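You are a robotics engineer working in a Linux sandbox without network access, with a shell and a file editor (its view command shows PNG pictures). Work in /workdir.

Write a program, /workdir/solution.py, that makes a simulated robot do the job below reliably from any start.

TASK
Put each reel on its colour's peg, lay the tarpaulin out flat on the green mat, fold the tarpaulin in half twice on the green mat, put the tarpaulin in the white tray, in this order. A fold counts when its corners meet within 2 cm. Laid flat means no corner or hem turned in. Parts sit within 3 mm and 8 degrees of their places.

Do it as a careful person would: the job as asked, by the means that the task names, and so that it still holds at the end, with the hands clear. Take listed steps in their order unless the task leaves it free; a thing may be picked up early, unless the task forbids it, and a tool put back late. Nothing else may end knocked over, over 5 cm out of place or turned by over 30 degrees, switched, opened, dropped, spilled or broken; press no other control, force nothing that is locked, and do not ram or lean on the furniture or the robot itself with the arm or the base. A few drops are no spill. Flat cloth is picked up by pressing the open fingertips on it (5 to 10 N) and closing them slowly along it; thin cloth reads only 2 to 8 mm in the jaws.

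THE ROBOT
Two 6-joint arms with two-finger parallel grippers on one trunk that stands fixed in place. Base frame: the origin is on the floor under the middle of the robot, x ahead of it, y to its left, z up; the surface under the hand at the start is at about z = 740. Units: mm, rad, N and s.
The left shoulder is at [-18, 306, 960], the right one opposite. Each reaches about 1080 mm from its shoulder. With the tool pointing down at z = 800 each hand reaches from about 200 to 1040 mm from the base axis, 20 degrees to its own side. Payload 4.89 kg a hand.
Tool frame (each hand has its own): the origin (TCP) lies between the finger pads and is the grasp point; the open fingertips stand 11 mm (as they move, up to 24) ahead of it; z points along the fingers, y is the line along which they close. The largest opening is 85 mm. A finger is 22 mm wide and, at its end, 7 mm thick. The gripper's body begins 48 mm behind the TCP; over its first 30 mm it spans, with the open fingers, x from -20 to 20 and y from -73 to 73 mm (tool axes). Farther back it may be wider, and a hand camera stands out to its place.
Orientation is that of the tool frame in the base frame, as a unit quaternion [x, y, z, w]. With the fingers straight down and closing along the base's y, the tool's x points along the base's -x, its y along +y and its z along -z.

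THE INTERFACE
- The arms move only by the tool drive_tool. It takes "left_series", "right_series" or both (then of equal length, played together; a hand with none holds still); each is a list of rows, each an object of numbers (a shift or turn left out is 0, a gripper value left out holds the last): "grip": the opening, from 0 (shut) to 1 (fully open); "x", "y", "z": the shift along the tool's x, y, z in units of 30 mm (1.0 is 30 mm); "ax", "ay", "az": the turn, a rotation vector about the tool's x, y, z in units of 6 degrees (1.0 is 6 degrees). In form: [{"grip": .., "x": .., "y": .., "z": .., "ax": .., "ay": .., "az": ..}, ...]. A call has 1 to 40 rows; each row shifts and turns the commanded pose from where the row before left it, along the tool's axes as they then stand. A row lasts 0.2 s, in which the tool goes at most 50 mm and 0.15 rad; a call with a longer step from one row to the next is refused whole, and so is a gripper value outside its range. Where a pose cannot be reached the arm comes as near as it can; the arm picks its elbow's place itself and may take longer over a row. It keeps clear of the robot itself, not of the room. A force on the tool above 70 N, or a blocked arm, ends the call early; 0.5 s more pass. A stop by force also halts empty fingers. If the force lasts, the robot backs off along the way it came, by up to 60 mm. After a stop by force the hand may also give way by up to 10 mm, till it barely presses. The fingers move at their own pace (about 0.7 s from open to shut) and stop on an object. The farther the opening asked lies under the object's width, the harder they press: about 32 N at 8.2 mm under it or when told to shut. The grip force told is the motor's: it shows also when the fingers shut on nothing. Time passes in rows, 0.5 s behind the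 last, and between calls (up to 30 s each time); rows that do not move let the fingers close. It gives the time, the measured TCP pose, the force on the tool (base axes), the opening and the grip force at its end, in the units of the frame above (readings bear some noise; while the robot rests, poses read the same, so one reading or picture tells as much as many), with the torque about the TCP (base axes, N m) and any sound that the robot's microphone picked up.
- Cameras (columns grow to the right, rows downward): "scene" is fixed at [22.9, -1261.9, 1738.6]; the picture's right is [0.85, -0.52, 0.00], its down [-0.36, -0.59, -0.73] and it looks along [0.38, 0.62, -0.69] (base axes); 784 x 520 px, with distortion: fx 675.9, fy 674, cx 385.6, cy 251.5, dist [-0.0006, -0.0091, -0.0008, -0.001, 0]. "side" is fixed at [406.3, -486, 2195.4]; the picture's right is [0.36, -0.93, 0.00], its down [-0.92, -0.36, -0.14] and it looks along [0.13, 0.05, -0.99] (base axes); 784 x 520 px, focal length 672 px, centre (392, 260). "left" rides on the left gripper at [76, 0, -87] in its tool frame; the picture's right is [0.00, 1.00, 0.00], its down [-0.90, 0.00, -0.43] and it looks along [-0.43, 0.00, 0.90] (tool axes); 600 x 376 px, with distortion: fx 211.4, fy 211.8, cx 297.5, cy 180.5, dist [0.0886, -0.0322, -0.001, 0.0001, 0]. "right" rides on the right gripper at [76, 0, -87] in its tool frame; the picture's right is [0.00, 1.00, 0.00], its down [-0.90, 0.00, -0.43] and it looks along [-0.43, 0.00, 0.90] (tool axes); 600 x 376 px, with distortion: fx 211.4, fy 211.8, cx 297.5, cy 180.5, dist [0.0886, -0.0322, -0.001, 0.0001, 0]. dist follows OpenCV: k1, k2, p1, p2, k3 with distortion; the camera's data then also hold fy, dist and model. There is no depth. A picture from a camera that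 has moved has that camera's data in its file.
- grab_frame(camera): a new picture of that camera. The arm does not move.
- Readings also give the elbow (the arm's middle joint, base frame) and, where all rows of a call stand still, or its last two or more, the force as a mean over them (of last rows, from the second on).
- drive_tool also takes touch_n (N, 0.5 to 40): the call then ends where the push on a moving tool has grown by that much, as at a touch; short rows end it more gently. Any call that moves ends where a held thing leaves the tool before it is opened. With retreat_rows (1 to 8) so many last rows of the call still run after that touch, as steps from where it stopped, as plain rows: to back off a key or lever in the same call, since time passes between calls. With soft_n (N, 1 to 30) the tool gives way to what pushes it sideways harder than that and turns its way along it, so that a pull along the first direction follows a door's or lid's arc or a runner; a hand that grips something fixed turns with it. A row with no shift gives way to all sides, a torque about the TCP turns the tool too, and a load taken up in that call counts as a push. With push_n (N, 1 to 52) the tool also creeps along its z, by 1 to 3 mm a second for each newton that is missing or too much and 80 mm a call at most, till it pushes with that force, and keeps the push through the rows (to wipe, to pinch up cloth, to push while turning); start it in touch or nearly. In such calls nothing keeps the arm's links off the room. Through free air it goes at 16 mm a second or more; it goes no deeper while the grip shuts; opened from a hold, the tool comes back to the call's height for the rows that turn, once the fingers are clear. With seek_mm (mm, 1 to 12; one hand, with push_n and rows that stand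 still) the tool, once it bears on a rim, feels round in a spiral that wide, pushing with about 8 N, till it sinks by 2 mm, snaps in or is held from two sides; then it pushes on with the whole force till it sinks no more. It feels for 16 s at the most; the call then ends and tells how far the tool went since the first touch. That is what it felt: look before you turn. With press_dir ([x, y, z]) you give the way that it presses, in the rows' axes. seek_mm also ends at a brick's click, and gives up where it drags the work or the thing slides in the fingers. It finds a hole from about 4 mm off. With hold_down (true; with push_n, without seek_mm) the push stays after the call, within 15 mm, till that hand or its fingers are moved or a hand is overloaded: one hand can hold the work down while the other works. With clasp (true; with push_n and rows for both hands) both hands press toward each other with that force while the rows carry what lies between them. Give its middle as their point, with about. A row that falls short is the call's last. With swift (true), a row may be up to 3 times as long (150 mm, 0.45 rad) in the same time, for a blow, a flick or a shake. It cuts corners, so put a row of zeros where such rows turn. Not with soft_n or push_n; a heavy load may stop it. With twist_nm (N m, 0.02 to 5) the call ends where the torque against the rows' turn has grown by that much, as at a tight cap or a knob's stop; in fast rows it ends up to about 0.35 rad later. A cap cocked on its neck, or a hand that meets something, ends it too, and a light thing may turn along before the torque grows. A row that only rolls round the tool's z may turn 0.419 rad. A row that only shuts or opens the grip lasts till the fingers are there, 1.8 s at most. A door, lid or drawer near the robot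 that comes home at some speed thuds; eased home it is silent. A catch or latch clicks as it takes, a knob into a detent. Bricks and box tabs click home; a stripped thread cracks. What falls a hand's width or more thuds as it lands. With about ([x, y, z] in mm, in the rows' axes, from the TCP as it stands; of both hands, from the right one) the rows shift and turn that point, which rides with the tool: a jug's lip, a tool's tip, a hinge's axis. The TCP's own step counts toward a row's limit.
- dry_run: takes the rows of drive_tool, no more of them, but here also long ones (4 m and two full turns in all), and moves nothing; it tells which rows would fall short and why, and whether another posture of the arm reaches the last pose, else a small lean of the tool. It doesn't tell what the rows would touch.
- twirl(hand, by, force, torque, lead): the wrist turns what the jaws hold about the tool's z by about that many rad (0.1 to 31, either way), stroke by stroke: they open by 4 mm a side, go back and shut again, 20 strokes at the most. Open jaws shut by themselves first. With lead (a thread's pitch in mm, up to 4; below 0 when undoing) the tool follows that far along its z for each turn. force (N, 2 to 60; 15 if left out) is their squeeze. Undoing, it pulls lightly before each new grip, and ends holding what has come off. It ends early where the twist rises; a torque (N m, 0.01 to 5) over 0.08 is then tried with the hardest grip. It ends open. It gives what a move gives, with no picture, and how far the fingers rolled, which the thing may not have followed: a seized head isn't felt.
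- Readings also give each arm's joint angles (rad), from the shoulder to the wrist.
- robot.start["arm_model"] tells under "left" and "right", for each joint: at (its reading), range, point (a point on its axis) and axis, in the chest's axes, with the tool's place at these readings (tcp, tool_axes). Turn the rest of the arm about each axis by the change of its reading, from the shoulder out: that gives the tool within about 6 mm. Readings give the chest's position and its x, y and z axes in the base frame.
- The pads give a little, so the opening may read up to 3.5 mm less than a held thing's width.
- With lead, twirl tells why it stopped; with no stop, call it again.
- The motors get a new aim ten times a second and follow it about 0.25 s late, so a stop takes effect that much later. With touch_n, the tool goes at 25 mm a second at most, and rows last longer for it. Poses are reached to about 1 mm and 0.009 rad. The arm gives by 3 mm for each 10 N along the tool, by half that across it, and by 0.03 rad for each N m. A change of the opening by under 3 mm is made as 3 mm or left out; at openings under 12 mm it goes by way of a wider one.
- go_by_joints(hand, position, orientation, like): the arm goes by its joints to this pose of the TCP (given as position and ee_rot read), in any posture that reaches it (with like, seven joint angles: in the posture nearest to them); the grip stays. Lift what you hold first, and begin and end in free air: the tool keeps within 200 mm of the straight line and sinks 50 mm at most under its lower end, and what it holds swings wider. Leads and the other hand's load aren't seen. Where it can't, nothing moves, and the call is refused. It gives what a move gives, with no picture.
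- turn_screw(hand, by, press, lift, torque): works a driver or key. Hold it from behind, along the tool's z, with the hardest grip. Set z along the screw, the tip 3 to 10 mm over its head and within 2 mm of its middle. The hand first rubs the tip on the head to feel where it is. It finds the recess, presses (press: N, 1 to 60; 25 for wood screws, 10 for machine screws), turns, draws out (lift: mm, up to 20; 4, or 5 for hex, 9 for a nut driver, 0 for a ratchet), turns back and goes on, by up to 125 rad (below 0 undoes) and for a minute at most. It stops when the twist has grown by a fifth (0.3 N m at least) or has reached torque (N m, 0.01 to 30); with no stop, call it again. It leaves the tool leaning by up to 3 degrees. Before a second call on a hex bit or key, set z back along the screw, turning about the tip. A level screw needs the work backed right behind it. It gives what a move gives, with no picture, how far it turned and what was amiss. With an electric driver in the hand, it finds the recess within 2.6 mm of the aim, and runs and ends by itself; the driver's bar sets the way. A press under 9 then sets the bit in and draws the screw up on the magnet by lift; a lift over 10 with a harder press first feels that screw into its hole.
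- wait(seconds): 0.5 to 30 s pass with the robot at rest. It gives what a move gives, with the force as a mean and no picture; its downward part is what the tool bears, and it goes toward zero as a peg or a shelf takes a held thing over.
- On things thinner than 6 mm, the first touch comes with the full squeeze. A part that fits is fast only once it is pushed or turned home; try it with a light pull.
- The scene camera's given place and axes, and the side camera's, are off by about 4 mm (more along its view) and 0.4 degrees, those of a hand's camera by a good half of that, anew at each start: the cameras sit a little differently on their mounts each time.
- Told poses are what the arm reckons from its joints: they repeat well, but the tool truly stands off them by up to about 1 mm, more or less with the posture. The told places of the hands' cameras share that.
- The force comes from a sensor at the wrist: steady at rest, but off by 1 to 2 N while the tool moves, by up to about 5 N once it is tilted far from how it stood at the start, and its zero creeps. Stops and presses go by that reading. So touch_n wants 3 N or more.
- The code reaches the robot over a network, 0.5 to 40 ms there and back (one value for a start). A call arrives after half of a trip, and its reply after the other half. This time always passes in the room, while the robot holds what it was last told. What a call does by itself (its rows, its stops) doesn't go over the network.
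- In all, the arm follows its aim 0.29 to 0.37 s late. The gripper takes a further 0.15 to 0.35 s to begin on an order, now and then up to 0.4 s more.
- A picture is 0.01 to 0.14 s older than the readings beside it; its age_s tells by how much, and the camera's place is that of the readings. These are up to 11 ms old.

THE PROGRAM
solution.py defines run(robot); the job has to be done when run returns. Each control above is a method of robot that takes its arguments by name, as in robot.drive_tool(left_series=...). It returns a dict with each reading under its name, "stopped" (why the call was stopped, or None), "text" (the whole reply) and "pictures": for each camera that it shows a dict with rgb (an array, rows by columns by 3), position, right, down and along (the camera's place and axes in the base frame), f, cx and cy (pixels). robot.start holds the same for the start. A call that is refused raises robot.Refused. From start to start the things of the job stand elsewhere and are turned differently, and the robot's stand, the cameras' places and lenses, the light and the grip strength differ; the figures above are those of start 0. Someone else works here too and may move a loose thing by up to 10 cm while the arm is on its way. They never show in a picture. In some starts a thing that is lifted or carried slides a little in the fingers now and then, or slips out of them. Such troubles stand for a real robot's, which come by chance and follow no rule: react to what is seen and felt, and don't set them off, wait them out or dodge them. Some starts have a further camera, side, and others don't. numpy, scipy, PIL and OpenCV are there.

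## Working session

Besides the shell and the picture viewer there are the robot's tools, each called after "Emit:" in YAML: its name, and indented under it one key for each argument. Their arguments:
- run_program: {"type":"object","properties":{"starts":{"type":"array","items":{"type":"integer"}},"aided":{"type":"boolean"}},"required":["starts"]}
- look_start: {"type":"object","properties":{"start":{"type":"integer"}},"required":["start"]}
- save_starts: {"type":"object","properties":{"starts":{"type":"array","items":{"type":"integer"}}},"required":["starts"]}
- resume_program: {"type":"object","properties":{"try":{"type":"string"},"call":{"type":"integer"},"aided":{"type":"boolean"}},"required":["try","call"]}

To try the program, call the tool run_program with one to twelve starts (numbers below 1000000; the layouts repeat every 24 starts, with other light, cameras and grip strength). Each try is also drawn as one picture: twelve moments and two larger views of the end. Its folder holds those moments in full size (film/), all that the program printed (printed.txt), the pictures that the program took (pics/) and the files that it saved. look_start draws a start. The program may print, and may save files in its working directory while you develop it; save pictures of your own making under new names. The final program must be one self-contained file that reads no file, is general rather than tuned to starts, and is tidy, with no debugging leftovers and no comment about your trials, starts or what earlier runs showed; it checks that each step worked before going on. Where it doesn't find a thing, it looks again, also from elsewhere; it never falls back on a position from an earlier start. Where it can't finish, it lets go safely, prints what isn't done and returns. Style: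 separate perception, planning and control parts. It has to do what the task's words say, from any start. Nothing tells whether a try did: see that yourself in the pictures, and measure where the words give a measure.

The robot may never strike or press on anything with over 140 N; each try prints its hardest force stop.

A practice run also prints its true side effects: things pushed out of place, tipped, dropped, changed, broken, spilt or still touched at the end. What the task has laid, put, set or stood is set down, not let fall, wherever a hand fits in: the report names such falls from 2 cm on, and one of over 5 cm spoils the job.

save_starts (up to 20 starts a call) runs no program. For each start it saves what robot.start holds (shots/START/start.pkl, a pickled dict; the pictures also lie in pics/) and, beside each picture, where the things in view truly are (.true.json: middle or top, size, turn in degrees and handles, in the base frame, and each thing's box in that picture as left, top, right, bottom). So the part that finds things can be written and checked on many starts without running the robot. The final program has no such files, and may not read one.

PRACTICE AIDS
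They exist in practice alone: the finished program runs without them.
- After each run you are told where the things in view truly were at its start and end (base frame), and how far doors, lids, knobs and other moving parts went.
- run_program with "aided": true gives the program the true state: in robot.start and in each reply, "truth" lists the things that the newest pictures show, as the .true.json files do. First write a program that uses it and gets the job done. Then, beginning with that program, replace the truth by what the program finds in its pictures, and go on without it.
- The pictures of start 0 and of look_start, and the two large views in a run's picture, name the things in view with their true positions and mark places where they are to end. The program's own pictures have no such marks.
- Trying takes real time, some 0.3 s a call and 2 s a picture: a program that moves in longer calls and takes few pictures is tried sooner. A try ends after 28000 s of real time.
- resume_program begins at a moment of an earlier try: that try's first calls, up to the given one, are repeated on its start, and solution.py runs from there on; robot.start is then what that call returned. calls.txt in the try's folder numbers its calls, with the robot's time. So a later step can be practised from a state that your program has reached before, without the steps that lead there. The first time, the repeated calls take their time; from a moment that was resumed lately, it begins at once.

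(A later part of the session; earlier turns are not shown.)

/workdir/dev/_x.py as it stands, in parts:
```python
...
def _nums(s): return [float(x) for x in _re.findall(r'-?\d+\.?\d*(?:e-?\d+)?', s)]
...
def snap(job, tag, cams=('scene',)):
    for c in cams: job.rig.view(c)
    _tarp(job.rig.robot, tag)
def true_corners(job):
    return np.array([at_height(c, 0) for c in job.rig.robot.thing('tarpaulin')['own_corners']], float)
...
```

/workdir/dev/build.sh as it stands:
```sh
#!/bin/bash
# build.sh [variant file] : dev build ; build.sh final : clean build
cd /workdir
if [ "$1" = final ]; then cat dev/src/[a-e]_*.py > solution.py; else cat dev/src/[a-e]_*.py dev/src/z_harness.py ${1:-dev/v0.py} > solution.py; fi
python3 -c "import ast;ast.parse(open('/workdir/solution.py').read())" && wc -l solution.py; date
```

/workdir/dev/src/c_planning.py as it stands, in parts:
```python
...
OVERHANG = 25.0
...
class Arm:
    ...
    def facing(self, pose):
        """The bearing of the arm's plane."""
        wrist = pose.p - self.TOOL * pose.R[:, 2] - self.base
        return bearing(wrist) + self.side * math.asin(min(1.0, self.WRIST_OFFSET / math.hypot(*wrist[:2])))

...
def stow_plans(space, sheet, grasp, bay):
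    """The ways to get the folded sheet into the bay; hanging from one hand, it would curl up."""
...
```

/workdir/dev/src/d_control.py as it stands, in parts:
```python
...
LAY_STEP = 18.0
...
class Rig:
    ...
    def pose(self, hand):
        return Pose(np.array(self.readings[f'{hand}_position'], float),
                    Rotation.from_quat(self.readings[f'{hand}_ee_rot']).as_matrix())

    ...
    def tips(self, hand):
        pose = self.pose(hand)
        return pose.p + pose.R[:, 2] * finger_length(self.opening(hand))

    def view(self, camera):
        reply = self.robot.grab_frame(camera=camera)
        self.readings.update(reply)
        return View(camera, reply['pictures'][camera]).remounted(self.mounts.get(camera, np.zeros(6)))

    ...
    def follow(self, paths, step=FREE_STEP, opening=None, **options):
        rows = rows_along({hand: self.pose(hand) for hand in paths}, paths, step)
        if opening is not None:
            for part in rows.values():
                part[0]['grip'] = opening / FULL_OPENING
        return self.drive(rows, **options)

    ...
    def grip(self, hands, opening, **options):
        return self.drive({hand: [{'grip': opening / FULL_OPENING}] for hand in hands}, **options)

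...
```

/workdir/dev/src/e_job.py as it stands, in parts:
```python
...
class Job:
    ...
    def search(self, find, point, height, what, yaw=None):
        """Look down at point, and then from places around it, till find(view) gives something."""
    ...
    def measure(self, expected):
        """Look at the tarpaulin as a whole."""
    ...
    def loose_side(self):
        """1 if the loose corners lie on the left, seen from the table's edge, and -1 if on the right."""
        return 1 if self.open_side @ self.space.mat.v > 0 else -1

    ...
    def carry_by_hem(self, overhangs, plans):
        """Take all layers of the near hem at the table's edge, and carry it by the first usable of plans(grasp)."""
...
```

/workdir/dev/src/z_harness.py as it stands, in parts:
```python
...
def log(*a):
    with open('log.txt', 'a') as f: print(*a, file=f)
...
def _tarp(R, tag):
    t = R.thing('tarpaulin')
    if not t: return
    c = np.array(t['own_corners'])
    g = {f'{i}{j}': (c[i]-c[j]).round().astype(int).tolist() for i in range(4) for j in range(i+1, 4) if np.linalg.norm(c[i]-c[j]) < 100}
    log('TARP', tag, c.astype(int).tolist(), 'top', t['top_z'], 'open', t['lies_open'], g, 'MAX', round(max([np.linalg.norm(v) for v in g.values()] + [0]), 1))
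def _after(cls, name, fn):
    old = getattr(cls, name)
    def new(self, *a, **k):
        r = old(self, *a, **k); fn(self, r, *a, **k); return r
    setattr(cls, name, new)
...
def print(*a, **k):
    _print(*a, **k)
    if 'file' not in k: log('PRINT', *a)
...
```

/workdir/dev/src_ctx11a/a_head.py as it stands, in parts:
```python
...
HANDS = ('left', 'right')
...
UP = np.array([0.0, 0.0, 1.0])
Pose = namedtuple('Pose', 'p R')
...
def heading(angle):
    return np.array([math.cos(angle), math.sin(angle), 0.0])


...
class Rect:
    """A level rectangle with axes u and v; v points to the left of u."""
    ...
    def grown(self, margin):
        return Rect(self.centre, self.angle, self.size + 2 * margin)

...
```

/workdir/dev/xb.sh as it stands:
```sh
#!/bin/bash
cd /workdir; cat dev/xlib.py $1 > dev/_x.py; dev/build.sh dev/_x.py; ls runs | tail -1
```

```bash
cd /workdir && awk '/SHEET 2/{f=1} f' runs/046_start964/log.txt | cut -c1-260 | grep -v "grab" | tail -42; wc -l runs/046_start964/calls.txt
```

```text
SHEET 2 [[685.1 209. ] 2.3 [134.8 182.8]] exp [[670.3 201.7] 7.5 [137.7 178.7]] [[624, 115], [754, 120], [751, 303], [611, 298]]
TARP f2 [[752, 121, 748], [751, 129, 747], [754, 122, 745], [747, 128, 743]] top 760.0 open 0.27 {'01': [1, -8, 1], '02': [-2, -1, 3], '03': [5, -7, 5], '12': [-3, 7, 2], '13': [4, 1, 4], '23': [7, -6, 2]} MAX 9.9
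  #138 t251.3 r585 9 rows {} ('l', [652.5, -41.8, 995.3], [0.3, 0.2, -0.2], 85.3) 
SLIDE {'left': (array([685.1, 209. ]), array([685.1, 209. ]))} [[685.1 209. ] 182.3 [134.8 182.8]]
  #140 t254.6 r591 12 rows {} ('l', [685.9, 209.8, 827.6], [0.2, -0.3, 0.2], 42.0) 
  #141 t255.8 r592 3 rows {} ('l', [685.6, 208.1, 772.1], [-0.1, 0.1, 0.5], 42.0) 
  #142 t257.2 r597 4 rows {'push_n': 5.0} ('l', [686.1, 207.7, 767.3], [-0.9, 0.3, 5.2], 42.0) 
PRESS 42.0 5.0 {'l': (array([-0.9,  0.3,  5.2]), array([49., 12., -0.]), np.float64(2.9), 4)}
  #143 t264.6 r633 34 rows {'push_n': 5.0} ('l', [685.1, 209.4, 767.2], [0.5, 0.3, 5.0], 42.0) 
  #144 t265.9 r638 3 rows {} ('l', [684.4, 209.6, 824.4], [-0.2, 0.0, -0.1], 42.0) 
  #145 t268.9 r642 12 rows {} ('l', [713.7, 208.4, 904.8], [0.1, 0.0, -0.4], 85.3) 
SHEET 2 [[688.7 208.6] 178.8 [139.4 182.2]] exp [[685.1 209. ] 182.3 [134.8 182.8]] [[757, 298], [624, 301], [614, 119], [760, 116]]
TARP f2 [[625, 299, 748], [625, 291, 747], [623, 298, 745], [630, 293, 743]] top 760.0 open 0.26 {'01': [0, 8, 1], '02': [2, 1, 3], '03': [-5, 6, 5], '12': [2, -7, 2], '13': [-5, -2, 4], '23': [-7, 5, 2]} MAX 9.3
SLIDE {'left': (array([688.7, 208.6]), array([541.1, 194.4]))} [[541.1 194.4] -0.0 [139.4 182.2]]
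  #147 t270.2 r645 3 rows {} ('l', [689.1, 208.4, 828.6], [0.6, -0.1, 0.5], 42.4) 
  #148 t271.4 r647 3 rows {} ('l', [688.6, 209.2, 770.2], [0.2, 0.1, 0.2], 42.4) 
  #149 t272.9 r653 4 rows {'push_n': 5.0} ('l', [688.6, 209.1, 767.3], [-0.7, 0.4, 5.3], 42.8) 
PRESS 42.0 5.0 {'l': (array([-0.7,  0.4,  5.3]), array([ 22.,  90., -10.]), np.float64(3.0), 2)}
  #150 t275.9 r673 12 rows {'push_n': 5.0} ('l', [542.1, 194.4, 767.3], [1.4, -0.2, 3.5], 42.8) 
  #151 t277.1 r677 3 rows {} ('l', [541.4, 194.1, 824.3], [-0.3, -0.2, -0.2], 42.4) 
  #152 t278.9 r680 3 rows {} ('l', [569.8, 193.9, 902.0], [-0.1, -0.1, -0.5], 85.3) 
SHEET 2 [[548.  191.6] 2.0 [130.7 180.8]] exp [[541.1 194.4] -0.0 [139.4 182.2]] [[487, 100], [617, 102], [610, 284], [479, 280]]
TARP f2 [[479, 283, 739], [478, 274, 737], [476, 281, 735], [484, 277, 734]] top 760.0 open 0.26 {'01': [1, 9, 2], '02': [3, 2, 4], '03': [-5, 6, 5], '12': [2, -7, 2], '13': [-6, -3, 3], '23': [-8, 4, 1]} MAX 9.3
  dry every row is in reach
  dry every row is in reach
  #154 t282.9 r687 15 rows {} ('l', [475.5, 260.2, 841.5], [-1.4, -0.5, 1.5], 85.3) ('r', [475.3, 120.7, 841.6], [-0.5, -0.4, -1.4], 85.3) 
  #155 t285.5 r693 10 rows {} ('l', [518.2, 260.4, 740.1], [-1.9, -0.2, 1.5], 85.3) ('r', [518.9, 119.5, 741.0], [-1.0, 0.0, -0.9], 85.3) 
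  #156 t287.4 r702 6 rows {} ('l', [520.6, 259.4, 776.8], [-1.6, -0.7, 1.1], 85.3) ('r', [520.8, 121.1, 776.8], [-0.3, -0.7, -1.4], 85.3) 
  #157 t290.4 r717 12 rows {} ('l', [479.4, 260.1, 766.6], [1.2, 0.0, 8.4], 4.8) ('r', [479.4, 119.5, 765.5], [1.3, 0.1, 3.3], 4.3) 
HOLD True {'left': array([69.9, -0. ,  1. ]), 'right': array([-69.9,  -0. ,  -1. ])} open [4.8, 4.3]
  #158 t297.2 r760 31 rows {} ('l', [806.4, 24.1, 930.2], [-1.9, -0.5, 1.1], 4.1) ('r', [802.9, -115.5, 935.9], [-0.7, -0.4, -1.4], 3.6) 
  #159 t300.4 r782 13 rows {} ('l', [703.3, 24.7, 779.9], [-1.2, -1.4, 2.3], 4.1) ('r', [701.6, -115.1, 778.4], [-0.4, -0.1, -0.8], 3.6) 
  #160 t301.7 r790 1 rows {} ('l', [704.3, 25.2, 779.6], [-1.4, -0.9, 1.7], 16.0) ('r', [701.6, -115.1, 778.3], [-0.5, -0.4, -0.9], 15.5) 
  #161 t303.5 r800 6 rows {} ('l', [658.8, 25.3, 833.0], [-1.1, -0.9, 0.9], 16.0) ('r', [656.2, -114.2, 831.8], [-0.6, -0.2, -1.2], 15.5) 
  #162 t306.7 r803 12 rows {} ('r', [425.3, -233.1, 1040.3], [0.3, 0.2, 0.0], 85.3) 
  #163 t310.3 r807 15 rows {} ('l', [764.9, -45.9, 995.1], [0.1, 0.1, -0.3], 85.3) 
SHEET 2 [[747.7 -45.2] -0.8 [137.6 174.7]] exp [[753.6 -45.4] 0.0 [220. 178.]] [[677, -127], [811, -138], [821, 50], [680, 34]]
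TARP f2 [[697, 48, 750], [695, 39, 751], [693, 45, 748], [678, 39, 746]] top 773.0 open 0.26 {'01': [2, 9, -1], '02': [4, 3, 2], '03': [19, 9, 4], '12': [2, -6, 3], '13': [17, 0, 5], '23': [15, 6, 2]} MAX 21.4
PRINT Done.
  #165 t313.4 r811 12 rows {} ('l', [400.8, 193.3, 1038.3], [-0.1, -0.1, -0.1], 85.3) 
  #166 t314.3 r813 1 rows {} ('r', [424.6, -233.5, 1040.4], [0.3, 0.2, 0.4], 85.3) 
END 01:36:57 314.3
170 runs/046_start964/calls.txt
```

```bash
cd /workdir && for r in runs/046_start*; do echo $r; grep -A3 "^HOLD True" $r/log.txt | tail -4 | sed -E 's/\[[0-9.-]+, [0-9.-]+, [0-9.-]+\], \[/[/g' | cut -c1-150; done; grep -n "290.4\|278.9\|279.0" runs/046_start964/calls.txt
```

```text
runs/046_start254
HOLD True {'left': array([69.3, -0. ,  1. ]), 'right': array([-69.3,  -0. ,  -1. ])} open [5.1, 4.4]
  #157 t303.6 r710 31 rows {} ('l', [-1.0, 2.4, -2.0], 4.1) ('r', [-0.8, 1.5, -0.6], 4.1) 
  #158 t306.9 r735 13 rows {} ('l', [1.3, 0.8, 1.5], 4.4) ('r', [0.0, 2.7, 1.3], 4.1) 
  #159 t308.2 r744 1 rows {} ('l', [-0.4, 2.1, -1.4], 16.3) ('r', [-0.1, 1.0, -0.1], 16.0) 
runs/046_start960
runs/046_start964
HOLD True {'left': array([69.9, -0. ,  1. ]), 'right': array([-69.9,  -0. ,  -1. ])} open [4.8, 4.3]
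  #158 t297.2 r760 31 rows {} ('l', [-1.9, -0.5, 1.1], 4.1) ('r', [-0.7, -0.4, -1.4], 3.6) 
  #159 t300.4 r782 13 rows {} ('l', [-1.2, -1.4, 2.3], 4.1) ('r', [-0.4, -0.1, -0.8], 3.6) 
  #160 t301.7 r790 1 rows {} ('l', [-1.4, -0.9, 1.7], 16.0) ('r', [-0.5, -0.4, -0.9], 15.5) 
runs/046_start970
HOLD True {'left': array([68.5, -0. ,  1. ]), 'right': array([-68.5,  -0. ,  -1. ])} open [4.7, 4.0]
  #154 t294.7 r671 31 rows {} ('l', [-0.7, 0.6, 2.0], 4.0) ('r', [0.9, 0.8, 1.1], 4.0) 
  #155 t298.0 r693 13 rows {} ('l', [-0.4, -0.1, 2.6], 4.0) ('r', [1.7, 1.1, 2.3], 4.0) 
  #156 t299.3 r702 1 rows {} ('l', [-0.4, 0.9, 2.4], 15.8) ('r', [1.6, -0.1, 1.5], 15.8) 
runs/046_start972
HOLD True {'left': array([64.7, -0. ,  1. ]), 'right': array([-64.7,   0. ,  -1. ])} open [4.8, 4.1]
  #160 t296.4 r679 31 rows {} ('l', [0.2, 0.2, -1.7], 4.1) ('r', [-3.8, 0.6, -0.1], 4.1) 
  #161 t299.7 r701 13 rows {} ('l', [1.4, 0.2, -0.2], 4.1) ('r', [-3.7, 0.3, 0.3], 4.1) 
  #162 t300.9 r710 1 rows {} ('l', [0.5, 0.2, -1.2], 16.1) ('r', [-4.2, 0.2, 0.5], 16.1) 
runs/046_start975
HOLD True {'left': array([67., -0.,  1.]), 'right': array([-67.,  -0.,  -1.])} open [4.4, 4.0]
  #162 t301.5 r742 31 rows {} ('l', [-0.5, 1.5, 1.0], 4.0) ('r', [0.0, -0.3, 0.0], 4.0) 
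  #163 t304.8 r766 13 rows {} ('l', [0.2, 1.3, 1.6], 4.0) ('r', [-0.1, -0.4, 0.6], 4.0) 
  #164 t306.0 r776 1 rows {} ('l', [-0.2, 1.1, 0.9], 15.9) ('r', [0.1, -0.4, 0.3], 15.9) 
runs/046_start977
HOLD True {'left': array([67.7, -0.2,  1. ]), 'right': array([-67.7,   0.1,  -1. ])} open [5.3, 4.3]
  #224 t432.2 r947 31 rows {} ('l', [0.2, -1.3, -1.3], 4.3) ('r', [-0.7, 0.2, 0.1], 4.1) 
  #225 t435.5 r964 13 rows {} ('l', [0.2, -1.8, -0.6], 4.3) ('r', [-1.2, 0.4, 0.9], 4.1) 
  #226 t436.8 r971 1 rows {} ('l', [0.2, -1.9, -0.8], 16.3) ('r', [-1.1, -0.2, 0.3], 16.1) 
runs/046_start978
HOLD True {'left': array([68.1, -0. ,  1. ]), 'right': array([-68.1,  -0. ,  -1. ])} open [4.4, 4.4]
  #158 t305.2 r730 31 rows {} ('l', [-1.3, 0.8, -0.5], 4.0) ('r', [0.5, 1.0, -1.9], 4.0) 
  #159 t308.5 r753 13 rows {} ('l', [-0.9, 0.8, 0.0], 4.0) ('r', [0.8, 1.3, -1.4], 4.0) 
  #160 t309.8 r761 1 rows {} ('l', [-1.1, 0.9, -0.5], 16.0) ('r', [0.8, 0.8, -1.5], 16.0) 
runs/046_start979
HOLD True {'left': array([68.6, -0. ,  1. ]), 'right': array([-68.6,  -0. ,  -1. ])} open [4.8, 4.5]
  #203 t388.9 r871 31 rows {} ('l', [-0.5, -1.0, 0.3], 3.9) ('r', [0.4, -0.1, -0.8], 3.9) 
  #204 t392.2 r890 13 rows {} ('l', [1.3, -0.8, 4.1], 4.5) ('r', [0.7, 0.9, 1.1], 3.9) 
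  #205 t393.5 r897 1 rows {} ('l', [-0.1, -0.8, 1.6], 16.5) ('r', [0.6, 0.5, 0.1], 15.9) 
runs/046_start984
HOLD True {'right': array([-68.9,  -0. ,   1. ])} open [85.3, 4.0]
  #172 t330.8 r800 29 rows {} ('r', [1.4, -0.3, -0.5], 4.0) 
  #173 t333.9 r819 12 rows {} ('r', [1.5, 0.0, -0.4], 4.0) 
  #174 t335.2 r826 1 rows {} ('r', [1.6, -0.1, 0.1], 16.0) 
154:154 278.9 s drive_tool
155:155 279.0 s grab_frame
161:161 290.4 s drive_tool
```

```bash
cd /workdir && cat > dev/callno.py <<'EOF'
import sys,re
for run in sys.argv[1:]:
    L=open(f'{run}/log.txt').read().split('\n')
    hs=[i for i,l in enumerate(L) if l.startswith('HOLD True')]
    if len(hs)<2: continue
    i=max(j for j in range(hs[-1]) if L[j].startswith('SHEET 2'))
    t=next(re.search(r' t([\d.]+)',L[j])[1] for j in range(i,0,-1) if re.match(r'\s+#\d+ t',L[j]))
    C=[l.split() for l in open(f'{run}/calls.txt')]
    n=next(int(c[0]) for c in C if abs(float(c[1])-float(t))<0.06)
    k=max(j for j in range(hs[-1]+1))
    t2=next(re.search(r' t([\d.]+)',L[j])[1] for j in range(hs[-1],0,-1) if re.match(r'\s+#\d+ t',L[j]))
    n2=next(int(c[0]) for c in C if abs(float(c[1])-float(t2))<0.06)
    print(run,'at edge',n,'holding',n2,[l[l.index('MAX'):] for l in L if l.startswith('TARP f2')])
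EOF
python3 dev/callno.py runs/046_*
cat > dev/x13.py <<'EOF'
PARENT = '046'
DEFAULTS = {'REL': 16.0, 'LOOSE': 7, 'OV': 0}
PARAMS = {}
def _kt(rig, r, paths, step):
    if step == LAY_STEP: rig.view('scene'); _tarp(rig.robot, 'carry')
_after(Rig, 'keeps_to', _kt)
def setup(job):
    k = _os.getcwd().split('start')[1]
    L = open(f'/workdir/runs/{PARENT}_start{k}/log.txt').read().split('\n')
    hs = [i for i, l in enumerate(L) if l.startswith('HOLD True')]
    x = _nums(L[max(j for j in range(hs[-1]) if L[j].startswith('SHEET 2'))])
    job.folds_done = 2
    job.measure(Rect(x[1:3], math.radians(x[3]), x[4:6]))
    job.open_side = true_corners(job).mean(0) - job.sheet.rect.centre
def experiment(job):
    rig = job.rig
    setup(job)
    bay, overhangs = job.tray.bay.facing(job.space.mat.u), np.full(2, OVERHANG + OV)
    overhangs += np.array([LOOSE, 0])[::job.loose_side()]
    log('LOOSE', job.loose_side(), overhangs)
    plan = job.carry_by_hem(overhangs, lambda grasp: stow_plans(job.space, job.sheet, grasp, bay))
    hand = 'left' if job.loose_side() > 0 else 'right'
    log('TIPS', {h: rig.tips(h) for h in HANDS}); rig.view(hand)
    rig.grip(plan.grips, REL); snap(job, 'opened', ('scene', hand))
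    poses = {h: rig.pose(h) for h in plan.grips}
    for d in (12, 24, 36, 70):
        rig.follow({h: [Pose(pose.p - d * pose.R[:, 2], pose.R)] for h, pose in poses.items()}, 12); snap(job, f'back{d}', ('scene', hand))
    job.measure(bay.grown(-10))
EOF
bash dev/xb.sh dev/x13.py
```

```text
runs/046_start254 at edge 153 holding 160 ['MAX 9.4', 'MAX 9.2', 'MAX 10.6', 'MAX 16.3']
runs/046_start964 at edge 154 holding 161 ['MAX 9.9', 'MAX 9.3', 'MAX 9.3', 'MAX 21.4']
runs/046_start970 at edge 150 holding 157 ['MAX 10.7', 'MAX 10.7', 'MAX 9.4', 'MAX 13.2']
runs/046_start972 at edge 156 holding 163 ['MAX 12.1', 'MAX 13.2', 'MAX 13.6', 'MAX 13.2']
runs/046_start975 at edge 158 holding 165 ['MAX 8.2', 'MAX 8.2', 'MAX 8.3', 'MAX 8.2', 'MAX 10.2']
runs/046_start977 at edge 220 holding 227 ['MAX 11.9', 'MAX 11.9', 'MAX 12.0', 'MAX 14.7']
runs/046_start978 at edge 154 holding 161 ['MAX 11.2', 'MAX 11.2', 'MAX 11.4', 'MAX 15.9']
runs/046_start979 at edge 199 holding 206 ['MAX 11.2', 'MAX 10.5', 'MAX 11.0', 'MAX 11.7']
runs/046_start984 at edge 170 holding 176 ['MAX 14.6', 'MAX 15.3', 'MAX 14.9']
2006 solution.py
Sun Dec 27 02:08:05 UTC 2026
048_start960
```

Emit:
resume_program:
  try: "046_start964"
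  call: 154
  aided: true

```text
start 964: the program ran to its end; ended at 323 s after 39 calls; force stops 0; side effects: none; picture: runs/049_start964/film.png
truly, at the start (base frame, mm): red strap reel middle [800.0, 205.0, 755.0], turned 14.0 degrees; yellow strap reel middle [726.0, 212.0, 755.0], turned -153.0 degrees; green strap reel middle [841.0, 105.0, 755.0], turned 78.0 degrees; black strap reel middle [631.0, 281.0, 755.0], turned 128.0 degrees; tarpaulin middle [714.0, 602.0, 741.0], its own corners [[901.0, 741.0, 738.0], [541.0, 741.0, 739.0], [532.0, 471.0, 744.0], [893.0, 472.0, 743.0]], 100% lying open; green mat top [710.0, 290.0, 742.0], turned -90.0 degrees; white tray top [753.0, -45.0, 745.0], turned -90.0 degrees; white tray middle [715.0, -45.0, 758.0], turned -90.0 degrees; spare servo middle [632.0, -205.0, 750.0], turned -82.0 degrees; bearing packet middle [740.0, -205.0, 749.0], turned -96.0 degrees; spares box left front ear middle [625.0, -287.0, 741.0], turned to -0.0 degrees (shut 90.0, open 0.0); spares box left side middle [714.0, -287.0, 741.0], turned to -0.0 degrees (shut 90.0, open 0.0)
truly, at the end (base frame, mm): red strap reel middle [589.0, 28.0, 758.0], turned 15.0 degrees; yellow strap reel middle [590.0, -21.0, 758.0], turned 176.0 degrees; green strap reel middle [590.0, -71.0, 758.0], turned 77.0 degrees; black strap reel middle [590.0, -120.0, 758.0], turned 128.0 degrees; tarpaulin middle [751.0, -46.0, 752.0], its own corners [[687.0, 44.0, 750.0], [685.0, 34.0, 750.0], [674.0, 34.0, 748.0], [685.0, 32.0, 746.0]], 25% lying open; green mat top [710.0, 290.0, 742.0], turned -90.0 degrees; white tray top [753.0, -45.0, 745.0], turned -90.0 degrees; white tray middle [715.0, -45.0, 758.0],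 turned -90.0 degrees; bearing packet middle [740.0, -205.0, 749.0], turned -96.0 degrees; spare servo middle [632.0, -205.0, 750.0], turned -82.0 degrees; spares box left back ear middle [802.0, -287.0, 741.0], turned to 0.0 degrees (shut 90.0, open 0.0); spares box left side middle [714.0, -287.0, 741.0], turned to -0.0 degrees (shut 90.0, open 0.0); spares box left front ear middle [625.0, -287.0, 741.0], turned to -0.0 degrees (shut 90.0, open 0.0); spares box inner wall middle [566.0, -400.0, 741.0], turned to -0.0 degrees (shut 90.0, open 0.0); spares box wall top middle [595.0, -400.0, 741.0], turned to -0.0 degrees (shut 90.0, open 0.0); spares box left lid wing middle [892.0, -297.0, 741.0], turned to 0.0 degrees (shut 90.0, open 0.0)
truly, parts that move: spares box left front ear turns from 90 (shut) to 0 (open) degrees: -0 at the start, -0 to -0 on the way, -0 at the end; spares box left side turns from 90 (shut) to 0 (open) degrees: -0 at the start, -0 to -0 on the way, -0 at the end; spares box inner wall turns from 90 (shut) to 0 (open) degrees: -0 at the start, -0 to -0 on the way, -0 at the end; spares box wall top turns from 90 (shut) to 0 (open) degrees: -0 at the start, -0 to -0 on the way, -0 at the end; spares box front wall turns from 90 (shut) to 0 (open) degrees: -0 at the start, -0 to -0 on the way, -0 at the end; spares box left back ear turns from 90 (shut) to 0 (open) degrees: 0 at the start, 0 to 0 on the way, 0 at the end; spares box left lid wing turns from 90 (shut) to 0 (open) degrees: 0 at the start, 0 to 0 on the way, 0 at the end; spares box right front ear turns from 90 (shut) to 0 (open) degrees: -0 at the start, -0 to -0 on the way, -0 at the end
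```

```bash
cd /workdir; grep -v "grab" runs/049_start964/log.txt | cut -c1-250; ls runs/049_start964/pics | grep png
```

```text
LAYOUT 4 {} 02:21:12
  #1 t279.8 r1 1 rows {} ('l', [578.4, 191.3, 899.0], [-0.1, 0.0, 0.3], 85.3) 
SHEET 2 [[548.1 191.5] 2.2 [129.3 181.3]] exp [[548.  191.6] 2.0 [130.7 180.8]] [[488, 100], [616, 102], [609, 285], [479, 279]]
TARP f2 [[479, 283, 739], [478, 274, 737], [476, 281, 735], [484, 277, 734]] top 760.0 open 0.26 {'01': [1, 9, 2], '02': [3, 2, 4], '03': [-5, 6, 5], '12': [2, -7, 2], '13': [-6, -3, 3], '23': [-8, 4, 1]} MAX 9.3
LOOSE 1 [32. 25.]
  #3 t280.9 r4 2 rows {} ('l', [561.3, 193.8, 954.9], [0.0, 0.4, 0.2], 85.3) 
SLIDE {'left': (array([548.1, 191.5]), array([536.5, 190.4]))} [[536.5 190.4] -2.8 [129.3 181.3]]
  #5 t283.0 r7 4 rows {} ('l', [547.8, 191.1, 828.9], [0.1, -0.1, 0.4], 42.0) 
  #6 t284.2 r9 3 rows {} ('l', [548.4, 191.8, 771.3], [0.0, -0.2, 0.3], 42.4) 
  #7 t285.6 r14 4 rows {'push_n': 5.0} ('l', [548.5, 191.8, 767.1], [-0.9, 0.2, 5.6], 42.4) 
PRESS 42.0 5.0 {'l': (array([-0.9,  0.2,  5.6]), array([-31.,  29., -10.]), np.float64(2.8), 2)}
  #8 t286.4 r19 1 rows {'push_n': 5.0} ('l', [536.9, 190.3, 767.0], [1.3, -0.1, 4.6], 42.4) 
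  #9 t287.7 r24 3 rows {} ('l', [536.4, 190.8, 824.9], [0.0, -0.2, -0.2], 42.0) 
  #10 t289.3 r25 2 rows {} ('l', [566.5, 189.7, 897.0], [0.1, 0.1, -0.3], 85.3) 
SHEET 2 [[538.7 192.1] -3.1 [124.  177.5]] exp [[536.5 190.4] -2.8 [129.3 181.3]] [[475, 111], [596, 96], [605, 278], [479, 283]]
TARP f2 [[479, 288, 733], [478, 279, 731], [477, 286, 727], [484, 280, 729]] top 760.0 open 0.24 {'01': [1, 9, 2], '02': [2, 2, 6], '03': [-5, 8, 4], '12': [1, -7, 4], '13': [-6, -1, 2], '23': [-7, 6, -2]} MAX 10.2
  dry every row is in reach
  #12 t293.1 r33 15 rows {} ('l', [475.7, 263.4, 842.0], [-1.4, -0.5, 1.6], 85.3) ('r', [474.9, 131.1, 841.9], [-0.7, 0.4, -1.3], 85.3) 
  #13 t295.7 r39 10 rows {} ('l', [518.0, 263.9, 740.6], [-1.5, -0.6, 1.2], 85.3) ('r', [519.9, 131.8, 740.5], [-1.0, 0.5, -1.0], 85.3) 
  #14 t297.5 r53 6 rows {} ('l', [520.9, 263.2, 776.4], [-1.3, -0.5, 1.1], 85.3) ('r', [521.5, 131.6, 776.8], [-0.8, -0.2, -1.6], 85.3) 
  #15 t300.6 r78 12 rows {} ('l', [480.0, 263.8, 766.6], [0.4, -0.6, 7.1], 4.3) ('r', [479.2, 130.7, 765.3], [0.5, 0.5, 1.7], 4.3) 
HOLD True {'left': array([65.8, -0. ,  1. ]), 'right': array([-65.8,   0. ,  -1. ])} open [4.3, 4.3]
  #16 t307.4 r132 31 rows {} ('l', [795.5, 23.4, 922.8], [-1.8, -0.7, 1.2], 4.1) ('r', [809.0, -109.4, 924.1], [-0.6, 0.3, -0.9], 4.3) 
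TARP carry [[794, 39, 925], [795, 29, 923], [793, 35, 924], [800, 32, 915]] top 926.0 open 0.09 {'01': [-1, 10, 2], '02': [1, 4, 1], '03': [-6, 7, 10], '12': [2, -6, -1], '13': [-5, -3, 8], '23': [-7, 3, 9]} MAX 13.6
  #18 t310.4 r156 12 rows {} ('l', [694.9, 23.3, 779.2], [-1.0, -0.8, 1.5], 4.1) ('r', [706.1, -108.3, 779.3], [0.2, 0.8, 1.9], 4.3) 
TARP carry [[694, 39, 781], [695, 29, 779], [692, 35, 780], [700, 32, 771]] top 783.0 open 0.23 {'01': [-1, 10, 2], '02': [2, 4, 1], '03': [-6, 7, 10], '12': [3, -6, -1], '13': [-5, -3, 8], '23': [-8, 3, 9]} MAX 13.6
TIPS {'left': array([710.6,  24.5, 760.6]), 'right': array([ 721.8, -105.8,  760.8])}
  #21 t311.7 r170 1 rows {} ('l', [694.9, 23.3, 779.2], [-1.3, -0.5, 1.5], 16.0) ('r', [706.6, -108.4, 778.2], [-0.2, -0.4, -0.7], 16.4) 
TARP opened [[696, 44, 774], [696, 34, 775], [691, 36, 779], [695, 32, 768]] top 785.0 open 0.24 {'01': [0, 10, -1], '02': [5, 8, -5], '03': [1, 12, 6], '12': [5, -2, -4], '13': [1, 2, 7], '23': [-4, 4, 11]} MAX 13.5
  #24 t312.8 r179 2 rows {} ('l', [687.1, 22.8, 788.2], [-1.5, -0.6, 0.9], 16.0) ('r', [698.6, -110.1, 786.9], [-0.4, -0.1, -1.6], 16.4) 
TARP back12 [[699, 40, 782], [697, 29, 780], [691, 29, 787], [695, 28, 775]] top 787.0 open 0.24 {'01': [2, 11, 2], '02': [8, 11, -5], '03': [4, 12, 7], '12': [6, 0, -7], '13': [2, 1, 5], '23': [-4, 1, 12]} MAX 14.5
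  #27 t313.9 r188 2 rows {} ('l', [680.0, 22.3, 797.5], [-1.4, -0.7, 0.9], 16.0) ('r', [691.2, -110.8, 796.9], [-0.4, 0.0, -1.3], 16.4) 
TARP back24 [[698, 43, 774], [696, 32, 773], [692, 31, 781], [685, 32, 746]] top 784.0 open 0.25 {'01': [2, 11, 1], '02': [6, 12, -7], '03': [13, 11, 28], '12': [4, 1, -8], '13': [11, 0, 27], '23': [7, -1, 35]} MAX 35.7
  #30 t315.0 r198 2 rows {} ('l', [671.6, 21.3, 807.1], [-1.1, -0.2, 0.6], 16.0) ('r', [683.7, -112.5, 804.9], [0.0, -0.1, -1.4], 16.4) 
TARP back36 [[687, 44, 750], [685, 34, 750], [674, 34, 748], [685, 32, 746]] top 784.0 open 0.25 {'01': [2, 10, 0], '02': [13, 10, 2], '03': [2, 12, 4], '12': [11, 0, 2], '13': [0, 2, 4], '23': [-11, 2, 2]} MAX 16.5
  #33 t316.3 r203 3 rows {} ('l', [649.6, 19.4, 831.9], [-1.1, -0.2, 1.0], 16.0) ('r', [662.9, -115.8, 832.2], [-0.4, 0.1, -1.8], 16.4) 
TARP back70 [[687, 44, 750], [685, 34, 750], [674, 34, 748], [685, 32, 746]] top 784.0 open 0.25 {'01': [2, 10, 0], '02': [13, 10, 2], '03': [2, 12, 4], '12': [11, 0, 2], '13': [0, 2, 4], '23': [-11, 2, 2]} MAX 16.5
  #36 t319.5 r210 12 rows {} ('r', [425.6, -236.6, 1039.4], [0.2, 0.0, 0.0], 85.3) 
  #37 t322.5 r213 12 rows {} ('l', [762.3, -42.3, 995.1], [0.0, -0.5, 0.1], 85.3) 
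SHEET 2 [[755.9 -51.1] 5.0 [127.6 180.8]] exp [[751.1 -42.4] -0.1 [220. 178.]] [[709, -144], [823, -138], [817, 42], [675, 35]]
TARP f2 [[687, 44, 750], [685, 34, 750], [674, 34, 748], [685, 32, 746]] top 784.0 open 0.25 {'01': [2, 10, 0], '02': [13, 10, 2], '03': [2, 12, 4], '12': [11, 0, 2], '13': [0, 2, 4], '23': [-11, 2, 2]} MAX 16.5
END 02:24:47 322.5
191_left.png
193_left.png
200_left.png
208_scene.png
210_scene.png
211_left.png
213_scene.png
214_left.png
216_scene.png
217_left.png
219_scene.png
220_left.png
222_scene.png
223_left.png
225_scene.png
226_left.png
229_left.png
```

```bash
cd /workdir && python3 - <<'EOF'
import cv2,numpy as np
d='runs/049_start964/pics/'
ims=[cv2.imread(d+f'{n}_left.png') for n in (211,214,220,223,226,229)]
a=np.vstack([np.hstack(ims[:3]),np.hstack(ims[3:])])
cv2.imwrite('dev/o.jpg',a,[1,88])
EOF
```

```text
(no output)
```

View /workdir/dev/o.jpg

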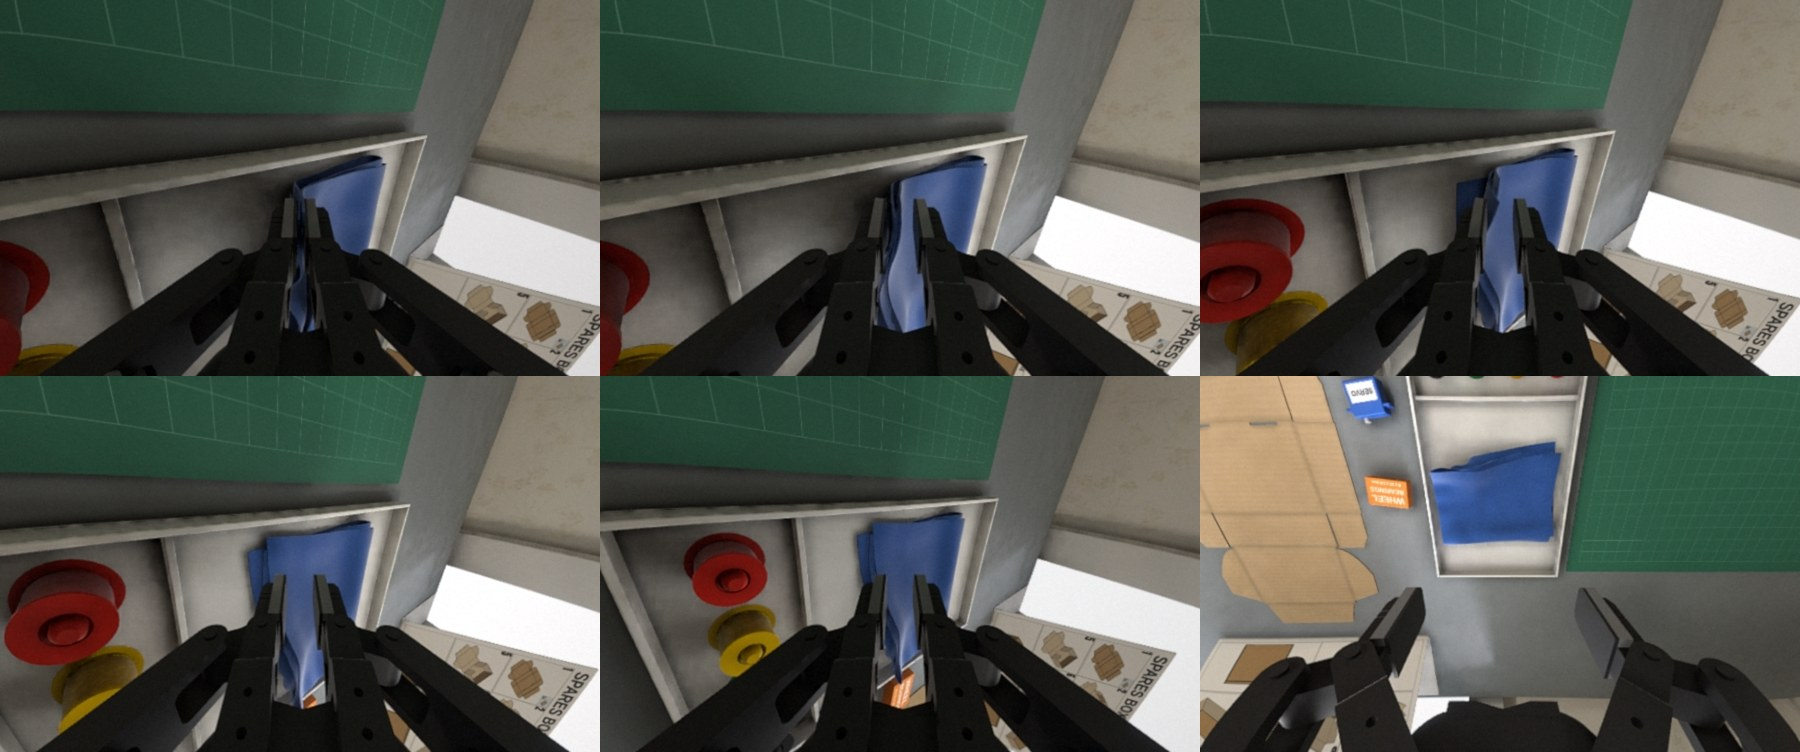

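```bash
cd /workdir && python3 - <<'EOF'
s=open('dev/x13.py').read()
s=s[:s.index("    hand = 'left' if")]
s=s.replace("def _kt(rig, r, paths, step):\n    if step == LAY_STEP: rig.view('scene'); _tarp(rig.robot, 'carry')\n_after(Rig, 'keeps_to', _kt)\n","")
s=s.replace("DEFAULTS = {'REL': 16.0, 'LOOSE': 7, 'OV': 0}\nPARAMS = {}","""DEFAULTS = {'REL': 16.0, 'LOOSE': 7, 'OV': 0, 'WAY': [(35, 2), (60, 40)], 'STEP': 12}
PARAMS = {51: {'REL': 12, 'WAY': [(0, -3), (35, -1), (60, 40)], 'STEP': 7}, 52: {'REL': 22, 'WAY': [(35, 2), (60, 40)], 'STEP': 7}}""")
s+="""    snap(job, 'held')
    rig.grip(plan.grips, REL)
    poses = {h: rig.pose(h) for h in plan.grips}
    way = heading(plan.stations[-1].angle)
    rig.follow({h: [Pose(pose.p - a * way + b * UP, pose.R) for a, b in WAY] for h, pose in poses.items()}, STEP)
    job.measure(bay.grown(-10))
"""
open('dev/x14.py','w').write(s)
EOF
bash dev/xb.sh dev/x14.py
```

```text
2002 solution.py
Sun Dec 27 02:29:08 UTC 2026
049_start964
```

Emit:
resume_program:
  try: "046_start964"
  call: 154
  aided: true

```text
start 964: the program ran to its end; ended at 321 s after 24 calls; force stops 0; side effects: none; picture: runs/050_start964/film.png
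truly, at the start (base frame, mm): red strap reel middle [800.0, 205.0, 755.0], turned 14.0 degrees; yellow strap reel middle [726.0, 212.0, 755.0], turned -153.0 degrees; green strap reel middle [841.0, 105.0, 755.0], turned 78.0 degrees; black strap reel middle [631.0, 281.0, 755.0], turned 128.0 degrees; tarpaulin middle [714.0, 602.0, 741.0], its own corners [[901.0, 741.0, 738.0], [541.0, 741.0, 739.0], [532.0, 471.0, 744.0], [893.0, 472.0, 743.0]], 100% lying open; green mat top [710.0, 290.0, 742.0], turned -90.0 degrees; white tray top [753.0, -45.0, 745.0], turned -90.0 degrees; white tray middle [715.0, -45.0, 758.0], turned -90.0 degrees; spare servo middle [632.0, -205.0, 750.0], turned -82.0 degrees; bearing packet middle [740.0, -205.0, 749.0], turned -96.0 degrees; spares box left front ear middle [625.0, -287.0, 741.0], turned to -0.0 degrees (shut 90.0, open 0.0); spares box left side middle [714.0, -287.0, 741.0], turned to -0.0 degrees (shut 90.0, open 0.0)
truly, at the end (base frame, mm): red strap reel middle [589.0, 28.0, 758.0], turned 15.0 degrees; yellow strap reel middle [590.0, -21.0, 758.0], turned 176.0 degrees; green strap reel middle [590.0, -71.0, 758.0], turned 77.0 degrees; black strap reel middle [590.0, -120.0, 758.0], turned 128.0 degrees; tarpaulin middle [754.0, -44.0, 752.0], its own corners [[690.0, 47.0, 750.0], [688.0, 37.0, 750.0], [682.0, 39.0, 748.0], [692.0, 36.0, 746.0]], 25% lying open; green mat top [710.0, 290.0, 742.0], turned -90.0 degrees; white tray top [753.0, -45.0, 745.0], turned -90.0 degrees; white tray middle [715.0, -45.0, 758.0], turned -90.0 degrees; bearing packet middle [740.0, -205.0, 749.0], turned -96.0 degrees; spare servo middle [632.0, -205.0, 750.0], turned -82.0 degrees; spares box left back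 ear middle [802.0, -287.0, 741.0], turned to 0.0 degrees (shut 90.0, open 0.0); spares box left side middle [714.0, -287.0, 741.0], turned to -0.0 degrees (shut 90.0, open 0.0); spares box left front ear middle [625.0, -287.0, 741.0], turned to -0.0 degrees (shut 90.0, open 0.0); spares box inner wall middle [566.0, -400.0, 741.0], turned to -0.0 degrees (shut 90.0, open 0.0); spares box left lid wing middle [892.0, -297.0, 741.0], turned to 0.0 degrees (shut 90.0, open 0.0); spares box wall top middle [595.0, -400.0, 741.0], turned to -0.0 degrees (shut 90.0, open 0.0)
truly, parts that move: spares box left front ear turns from 90 (shut) to 0 (open) degrees: -0 at the start, -0 to -0 on the way, -0 at the end; spares box left side turns from 90 (shut) to 0 (open) degrees: -0 at the start, -0 to -0 on the way, -0 at the end; spares box inner wall turns from 90 (shut) to 0 (open) degrees: -0 at the start, -0 to -0 on the way, -0 at the end; spares box wall top turns from 90 (shut) to 0 (open) degrees: -0 at the start, -0 to -0 on the way, -0 at the end; spares box left back ear turns from 90 (shut) to 0 (open) degrees: 0 at the start, 0 to 0 on the way, 0 at the end; spares box left lid wing turns from 90 (shut) to 0 (open) degrees: 0 at the start, 0 to 0 on the way, 0 at the end; spares box back wall turns from 90 (shut) to 0 (open) degrees: -0 at the start, -0 to -0 on the way, -0 at the end; spares box lid turns from 90 (shut) to 0 (open) degrees: -0 at the start, -0 to -0 on the way, -0 at the end
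```

Emit:
resume_program:
  try: "046_start964"
  call: 154
  aided: true

```text
start 964: the program ran to its end; ended at 322 s after 24 calls; force stops 0; side effects: none; picture: runs/051_start964/film.png
truly, at the start (base frame, mm): red strap reel middle [800.0, 205.0, 755.0], turned 14.0 degrees; yellow strap reel middle [726.0, 212.0, 755.0], turned -153.0 degrees; green strap reel middle [841.0, 105.0, 755.0], turned 78.0 degrees; black strap reel middle [631.0, 281.0, 755.0], turned 128.0 degrees; tarpaulin middle [714.0, 602.0, 741.0], its own corners [[901.0, 741.0, 738.0], [541.0, 741.0, 739.0], [532.0, 471.0, 744.0], [893.0, 472.0, 743.0]], 100% lying open; green mat top [710.0, 290.0, 742.0], turned -90.0 degrees; white tray top [753.0, -45.0, 745.0], turned -90.0 degrees; white tray middle [715.0, -45.0, 758.0], turned -90.0 degrees; spare servo middle [632.0, -205.0, 750.0], turned -82.0 degrees; bearing packet middle [740.0, -205.0, 749.0], turned -96.0 degrees; spares box left front ear middle [625.0, -287.0, 741.0], turned to -0.0 degrees (shut 90.0, open 0.0); spares box left side middle [714.0, -287.0, 741.0], turned to -0.0 degrees (shut 90.0, open 0.0)
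truly, at the end (base frame, mm): red strap reel middle [589.0, 28.0, 758.0], turned 15.0 degrees; yellow strap reel middle [590.0, -21.0, 758.0], turned 176.0 degrees; green strap reel middle [590.0, -71.0, 758.0], turned 77.0 degrees; black strap reel middle [590.0, -120.0, 758.0], turned 128.0 degrees; tarpaulin middle [709.0, -57.0, 754.0], its own corners [[652.0, 34.0, 748.0], [655.0, 27.0, 748.0], [648.0, 27.0, 746.0], [679.0, 33.0, 746.0]], 25% lying open; green mat top [710.0, 290.0, 742.0], turned -90.0 degrees; white tray top [753.0, -45.0, 745.0], turned -90.0 degrees; white tray middle [715.0, -45.0, 758.0], turned -90.0 degrees; bearing packet middle [740.0, -205.0, 749.0], turned -96.0 degrees; spare servo middle [632.0, -205.0, 750.0], turned -82.0 degrees; spares box left back ear middle [802.0, -287.0, 741.0], turned to 0.0 degrees (shut 90.0, open 0.0); spares box left side middle [714.0, -287.0, 741.0], turned to -0.0 degrees (shut 90.0, open 0.0); spares box left front ear middle [625.0, -287.0, 741.0], turned to -0.0 degrees (shut 90.0, open 0.0); spares box inner wall middle [566.0, -400.0, 741.0], turned to -0.0 degrees (shut 90.0, open 0.0); spares box left lid wing middle [892.0, -297.0, 741.0], turned to 0.0 degrees (shut 90.0, open 0.0); spares box wall top middle [595.0, -400.0, 741.0], turned to -0.0 degrees (shut 90.0, open 0.0)
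truly, parts that move: spares box left front ear turns from 90 (shut) to 0 (open) degrees: -0 at the start, -0 to -0 on the way, -0 at the end; spares box left side turns from 90 (shut) to 0 (open) degrees: -0 at the start, -0 to -0 on the way, -0 at the end; spares box inner wall turns from 90 (shut) to 0 (open) degrees: -0 at the start, -0 to -0 on the way, -0 at the end; spares box wall top turns from 90 (shut) to 0 (open) degrees: -0 at the start, -0 to -0 on the way, -0 at the end; spares box left back ear turns from 90 (shut) to 0 (open) degrees: 0 at the start, 0 to 0 on the way, 0 at the end; spares box left lid wing turns from 90 (shut) to 0 (open) degrees: 0 at the start, 0 to 0 on the way, 0 at the end; spares box back wall turns from 90 (shut) to 0 (open) degrees: -0 at the start, -0 to -0 on the way, -0 at the end; spares box lid turns from 90 (shut) to 0 (open) degrees: -0 at the start, -0 to -0 on the way, -0 at the end
```

Emit:
resume_program:
  try: "046_start964"
  call: 154
  aided: true

```text
start 964: the program ran to its end; ended at 321 s after 24 calls; force stops 0; side effects: none; picture: runs/052_start964/film.png
truly, at the start (base frame, mm): red strap reel middle [800.0, 205.0, 755.0], turned 14.0 degrees; yellow strap reel middle [726.0, 212.0, 755.0], turned -153.0 degrees; green strap reel middle [841.0, 105.0, 755.0], turned 78.0 degrees; black strap reel middle [631.0, 281.0, 755.0], turned 128.0 degrees; tarpaulin middle [714.0, 602.0, 741.0], its own corners [[901.0, 741.0, 738.0], [541.0, 741.0, 739.0], [532.0, 471.0, 744.0], [893.0, 472.0, 743.0]], 100% lying open; green mat top [710.0, 290.0, 742.0], turned -90.0 degrees; white tray top [753.0, -45.0, 745.0], turned -90.0 degrees; white tray middle [715.0, -45.0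, 758.0], turned -90.0 degrees; spare servo middle [632.0, -205.0, 750.0], turned -82.0 degrees; bearing packet middle [740.0, -205.0, 749.0], turned -96.0 degrees; spares box left front ear middle [625.0, -287.0, 741.0], turned to -0.0 degrees (shut 90.0, open 0.0); spares box left side middle [714.0, -287.0, 741.0], turned to -0.0 degrees (shut 90.0, open 0.0)
truly, at the end (base frame, mm): red strap reel middle [589.0, 28.0, 758.0], turned 15.0 degrees; yellow strap reel middle [590.0, -21.0, 758.0], turned 176.0 degrees; green strap reel middle [590.0, -71.0, 758.0], turned 77.0 degrees; black strap reel middle [590.0, -120.0, 758.0], turned 128.0 degrees; tarpaulin middle [747.0, -46.0, 752.0], its own corners [[686.0, 44.0, 750.0], [684.0, 35.0, 750.0], [673.0, 36.0, 749.0], [681.0, 32.0, 746.0]], 26% lying open; green mat top [710.0, 290.0, 742.0], turned -90.0 degrees; white tray top [753.0, -45.0, 745.0], turned -90.0 degrees; white tray middle [715.0, -45.0, 758.0], turned -90.0 degrees; bearing packet middle [740.0, -205.0, 749.0], turned -96.0 degrees; spare servo middle [632.0, -205.0, 750.0], turned -82.0 degrees; spares box left back ear middle [802.0, -287.0, 741.0], turned to 0.0 degrees (shut 90.0, open 0.0); spares box left side middle [714.0, -287.0, 741.0], turned to -0.0 degrees (shut 90.0, open 0.0); spares box left front ear middle [625.0, -287.0, 741.0], turned to -0.0 degrees (shut 90.0, open 0.0); spares box inner wall middle [566.0, -400.0, 741.0], turned to -0.0 degrees (shut 90.0, open 0.0); spares box left lid wing middle [892.0, -297.0, 741.0], turned to 0.0 degrees (shut 90.0, open 0.0); spares box wall top middle [595.0, -400.0, 741.0], turned to -0.0 degrees (shut 90.0, open 0.0)
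truly, parts that move: spares box left front ear turns from 90 (shut) to 0 (open) degrees: -0 at the start, -0 to -0 on the way, -0 at the end; spares box left side turns from 90 (shut) to 0 (open) degrees: -0 at the start, -0 to -0 on the way, -0 at the end; spares box inner wall turns from 90 (shut) to 0 (open) degrees: -0 at the start, -0 to -0 on the way, -0 at the end; spares box wall top turns from 90 (shut) to 0 (open) degrees: -0 at the start, -0 to -0 on the way, -0 at the end; spares box left back ear turns from 90 (shut) to 0 (open) degrees: 0 at the start, 0 to 0 on the way, 0 at the end; spares box left lid wing turns from 90 (shut) to 0 (open) degrees: 0 at the start, 0 to 0 on the way, 0 at the end; spares box back wall turns from 90 (shut) to 0 (open) degrees: -0 at the start, -0 to -0 on the way, -0 at the end; spares box lid turns from 90 (shut) to 0 (open) degrees: -0 at the start, -0 to -0 on the way, -0 at the end
```

```bash
cd /workdir; for r in 050 051 052; do grep -E "LAYOUT|TARP|STOP|CRASH" runs/${r}_start964/log.txt | tail -2| cut -c1-250; done; python3 - <<'EOF'
import cv2,numpy as np,glob
ims=[cv2.imread(sorted(glob.glob(f'/workdir/runs/{r}_start964/pics/*left.png'))[-1])[40:260,180:420] for r in ('049','050','051','052')]
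cv2.imwrite('/workdir/dev/o.jpg',cv2.resize(np.hstack(ims),None,fx=1.6,fy=1.6,interpolation=cv2.INTER_CUBIC),[1,88])
EOF
```

```text
TARP held [[697, 43, 777], [698, 33, 776], [696, 39, 776], [702, 36, 768]] top 780.0 open 0.23 {'01': [-1, 10, 1], '02': [1, 4, 1], '03': [-5, 7, 9], '12': [2, -6, 0], '13': [-4, -3, 8], '23': [-6, 3, 8]} MAX 12.4
TARP f2 [[690, 47, 750], [688, 37, 750], [682, 39, 748], [692, 36, 746]] top 779.0 open 0.25 {'01': [2, 10, 0], '02': [8, 8, 2], '03': [-2, 11, 4], '12': [6, -2, 2], '13': [-4, 1, 4], '23': [-10, 3, 2]} MAX 11.9
TARP held [[692, 40, 783], [694, 31, 781], [691, 37, 782], [698, 34, 772]] top 784.0 open 0.23 {'01': [-2, 9, 2], '02': [1, 3, 1], '03': [-6, 6, 11], '12': [3, -6, -1], '13': [-4, -3, 9], '23': [-7, 3, 10]} MAX 13.9
TARP f2 [[652, 34, 748], [655, 27, 748], [648, 27, 746], [679, 33, 746]] top 781.0 open 0.25 {'01': [-3, 7, 0], '02': [4, 7, 2], '03': [-27, 1, 2], '12': [7, 0, 2], '13': [-24, -6, 2], '23': [-31, -6, 0]} MAX 31.6
TARP held [[693, 38, 784], [694, 29, 782], [692, 35, 783], [699, 32, 774]] top 786.0 open 0.23 {'01': [-1, 9, 2], '02': [1, 3, 1], '03': [-6, 6, 10], '12': [2, -6, -1], '13': [-5, -3, 8], '23': [-7, 3, 9]} MAX 13.1
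TARP f2 [[686, 44, 750], [684, 35, 750], [673, 36, 749], [681, 32, 746]] top 777.0 open 0.26 {'01': [2, 9, 0], '02': [13, 8, 1], '03': [5, 12, 4], '12': [11, -1, 1], '13': [3, 3, 4], '23': [-8, 4, 3]} MAX 15.3
```

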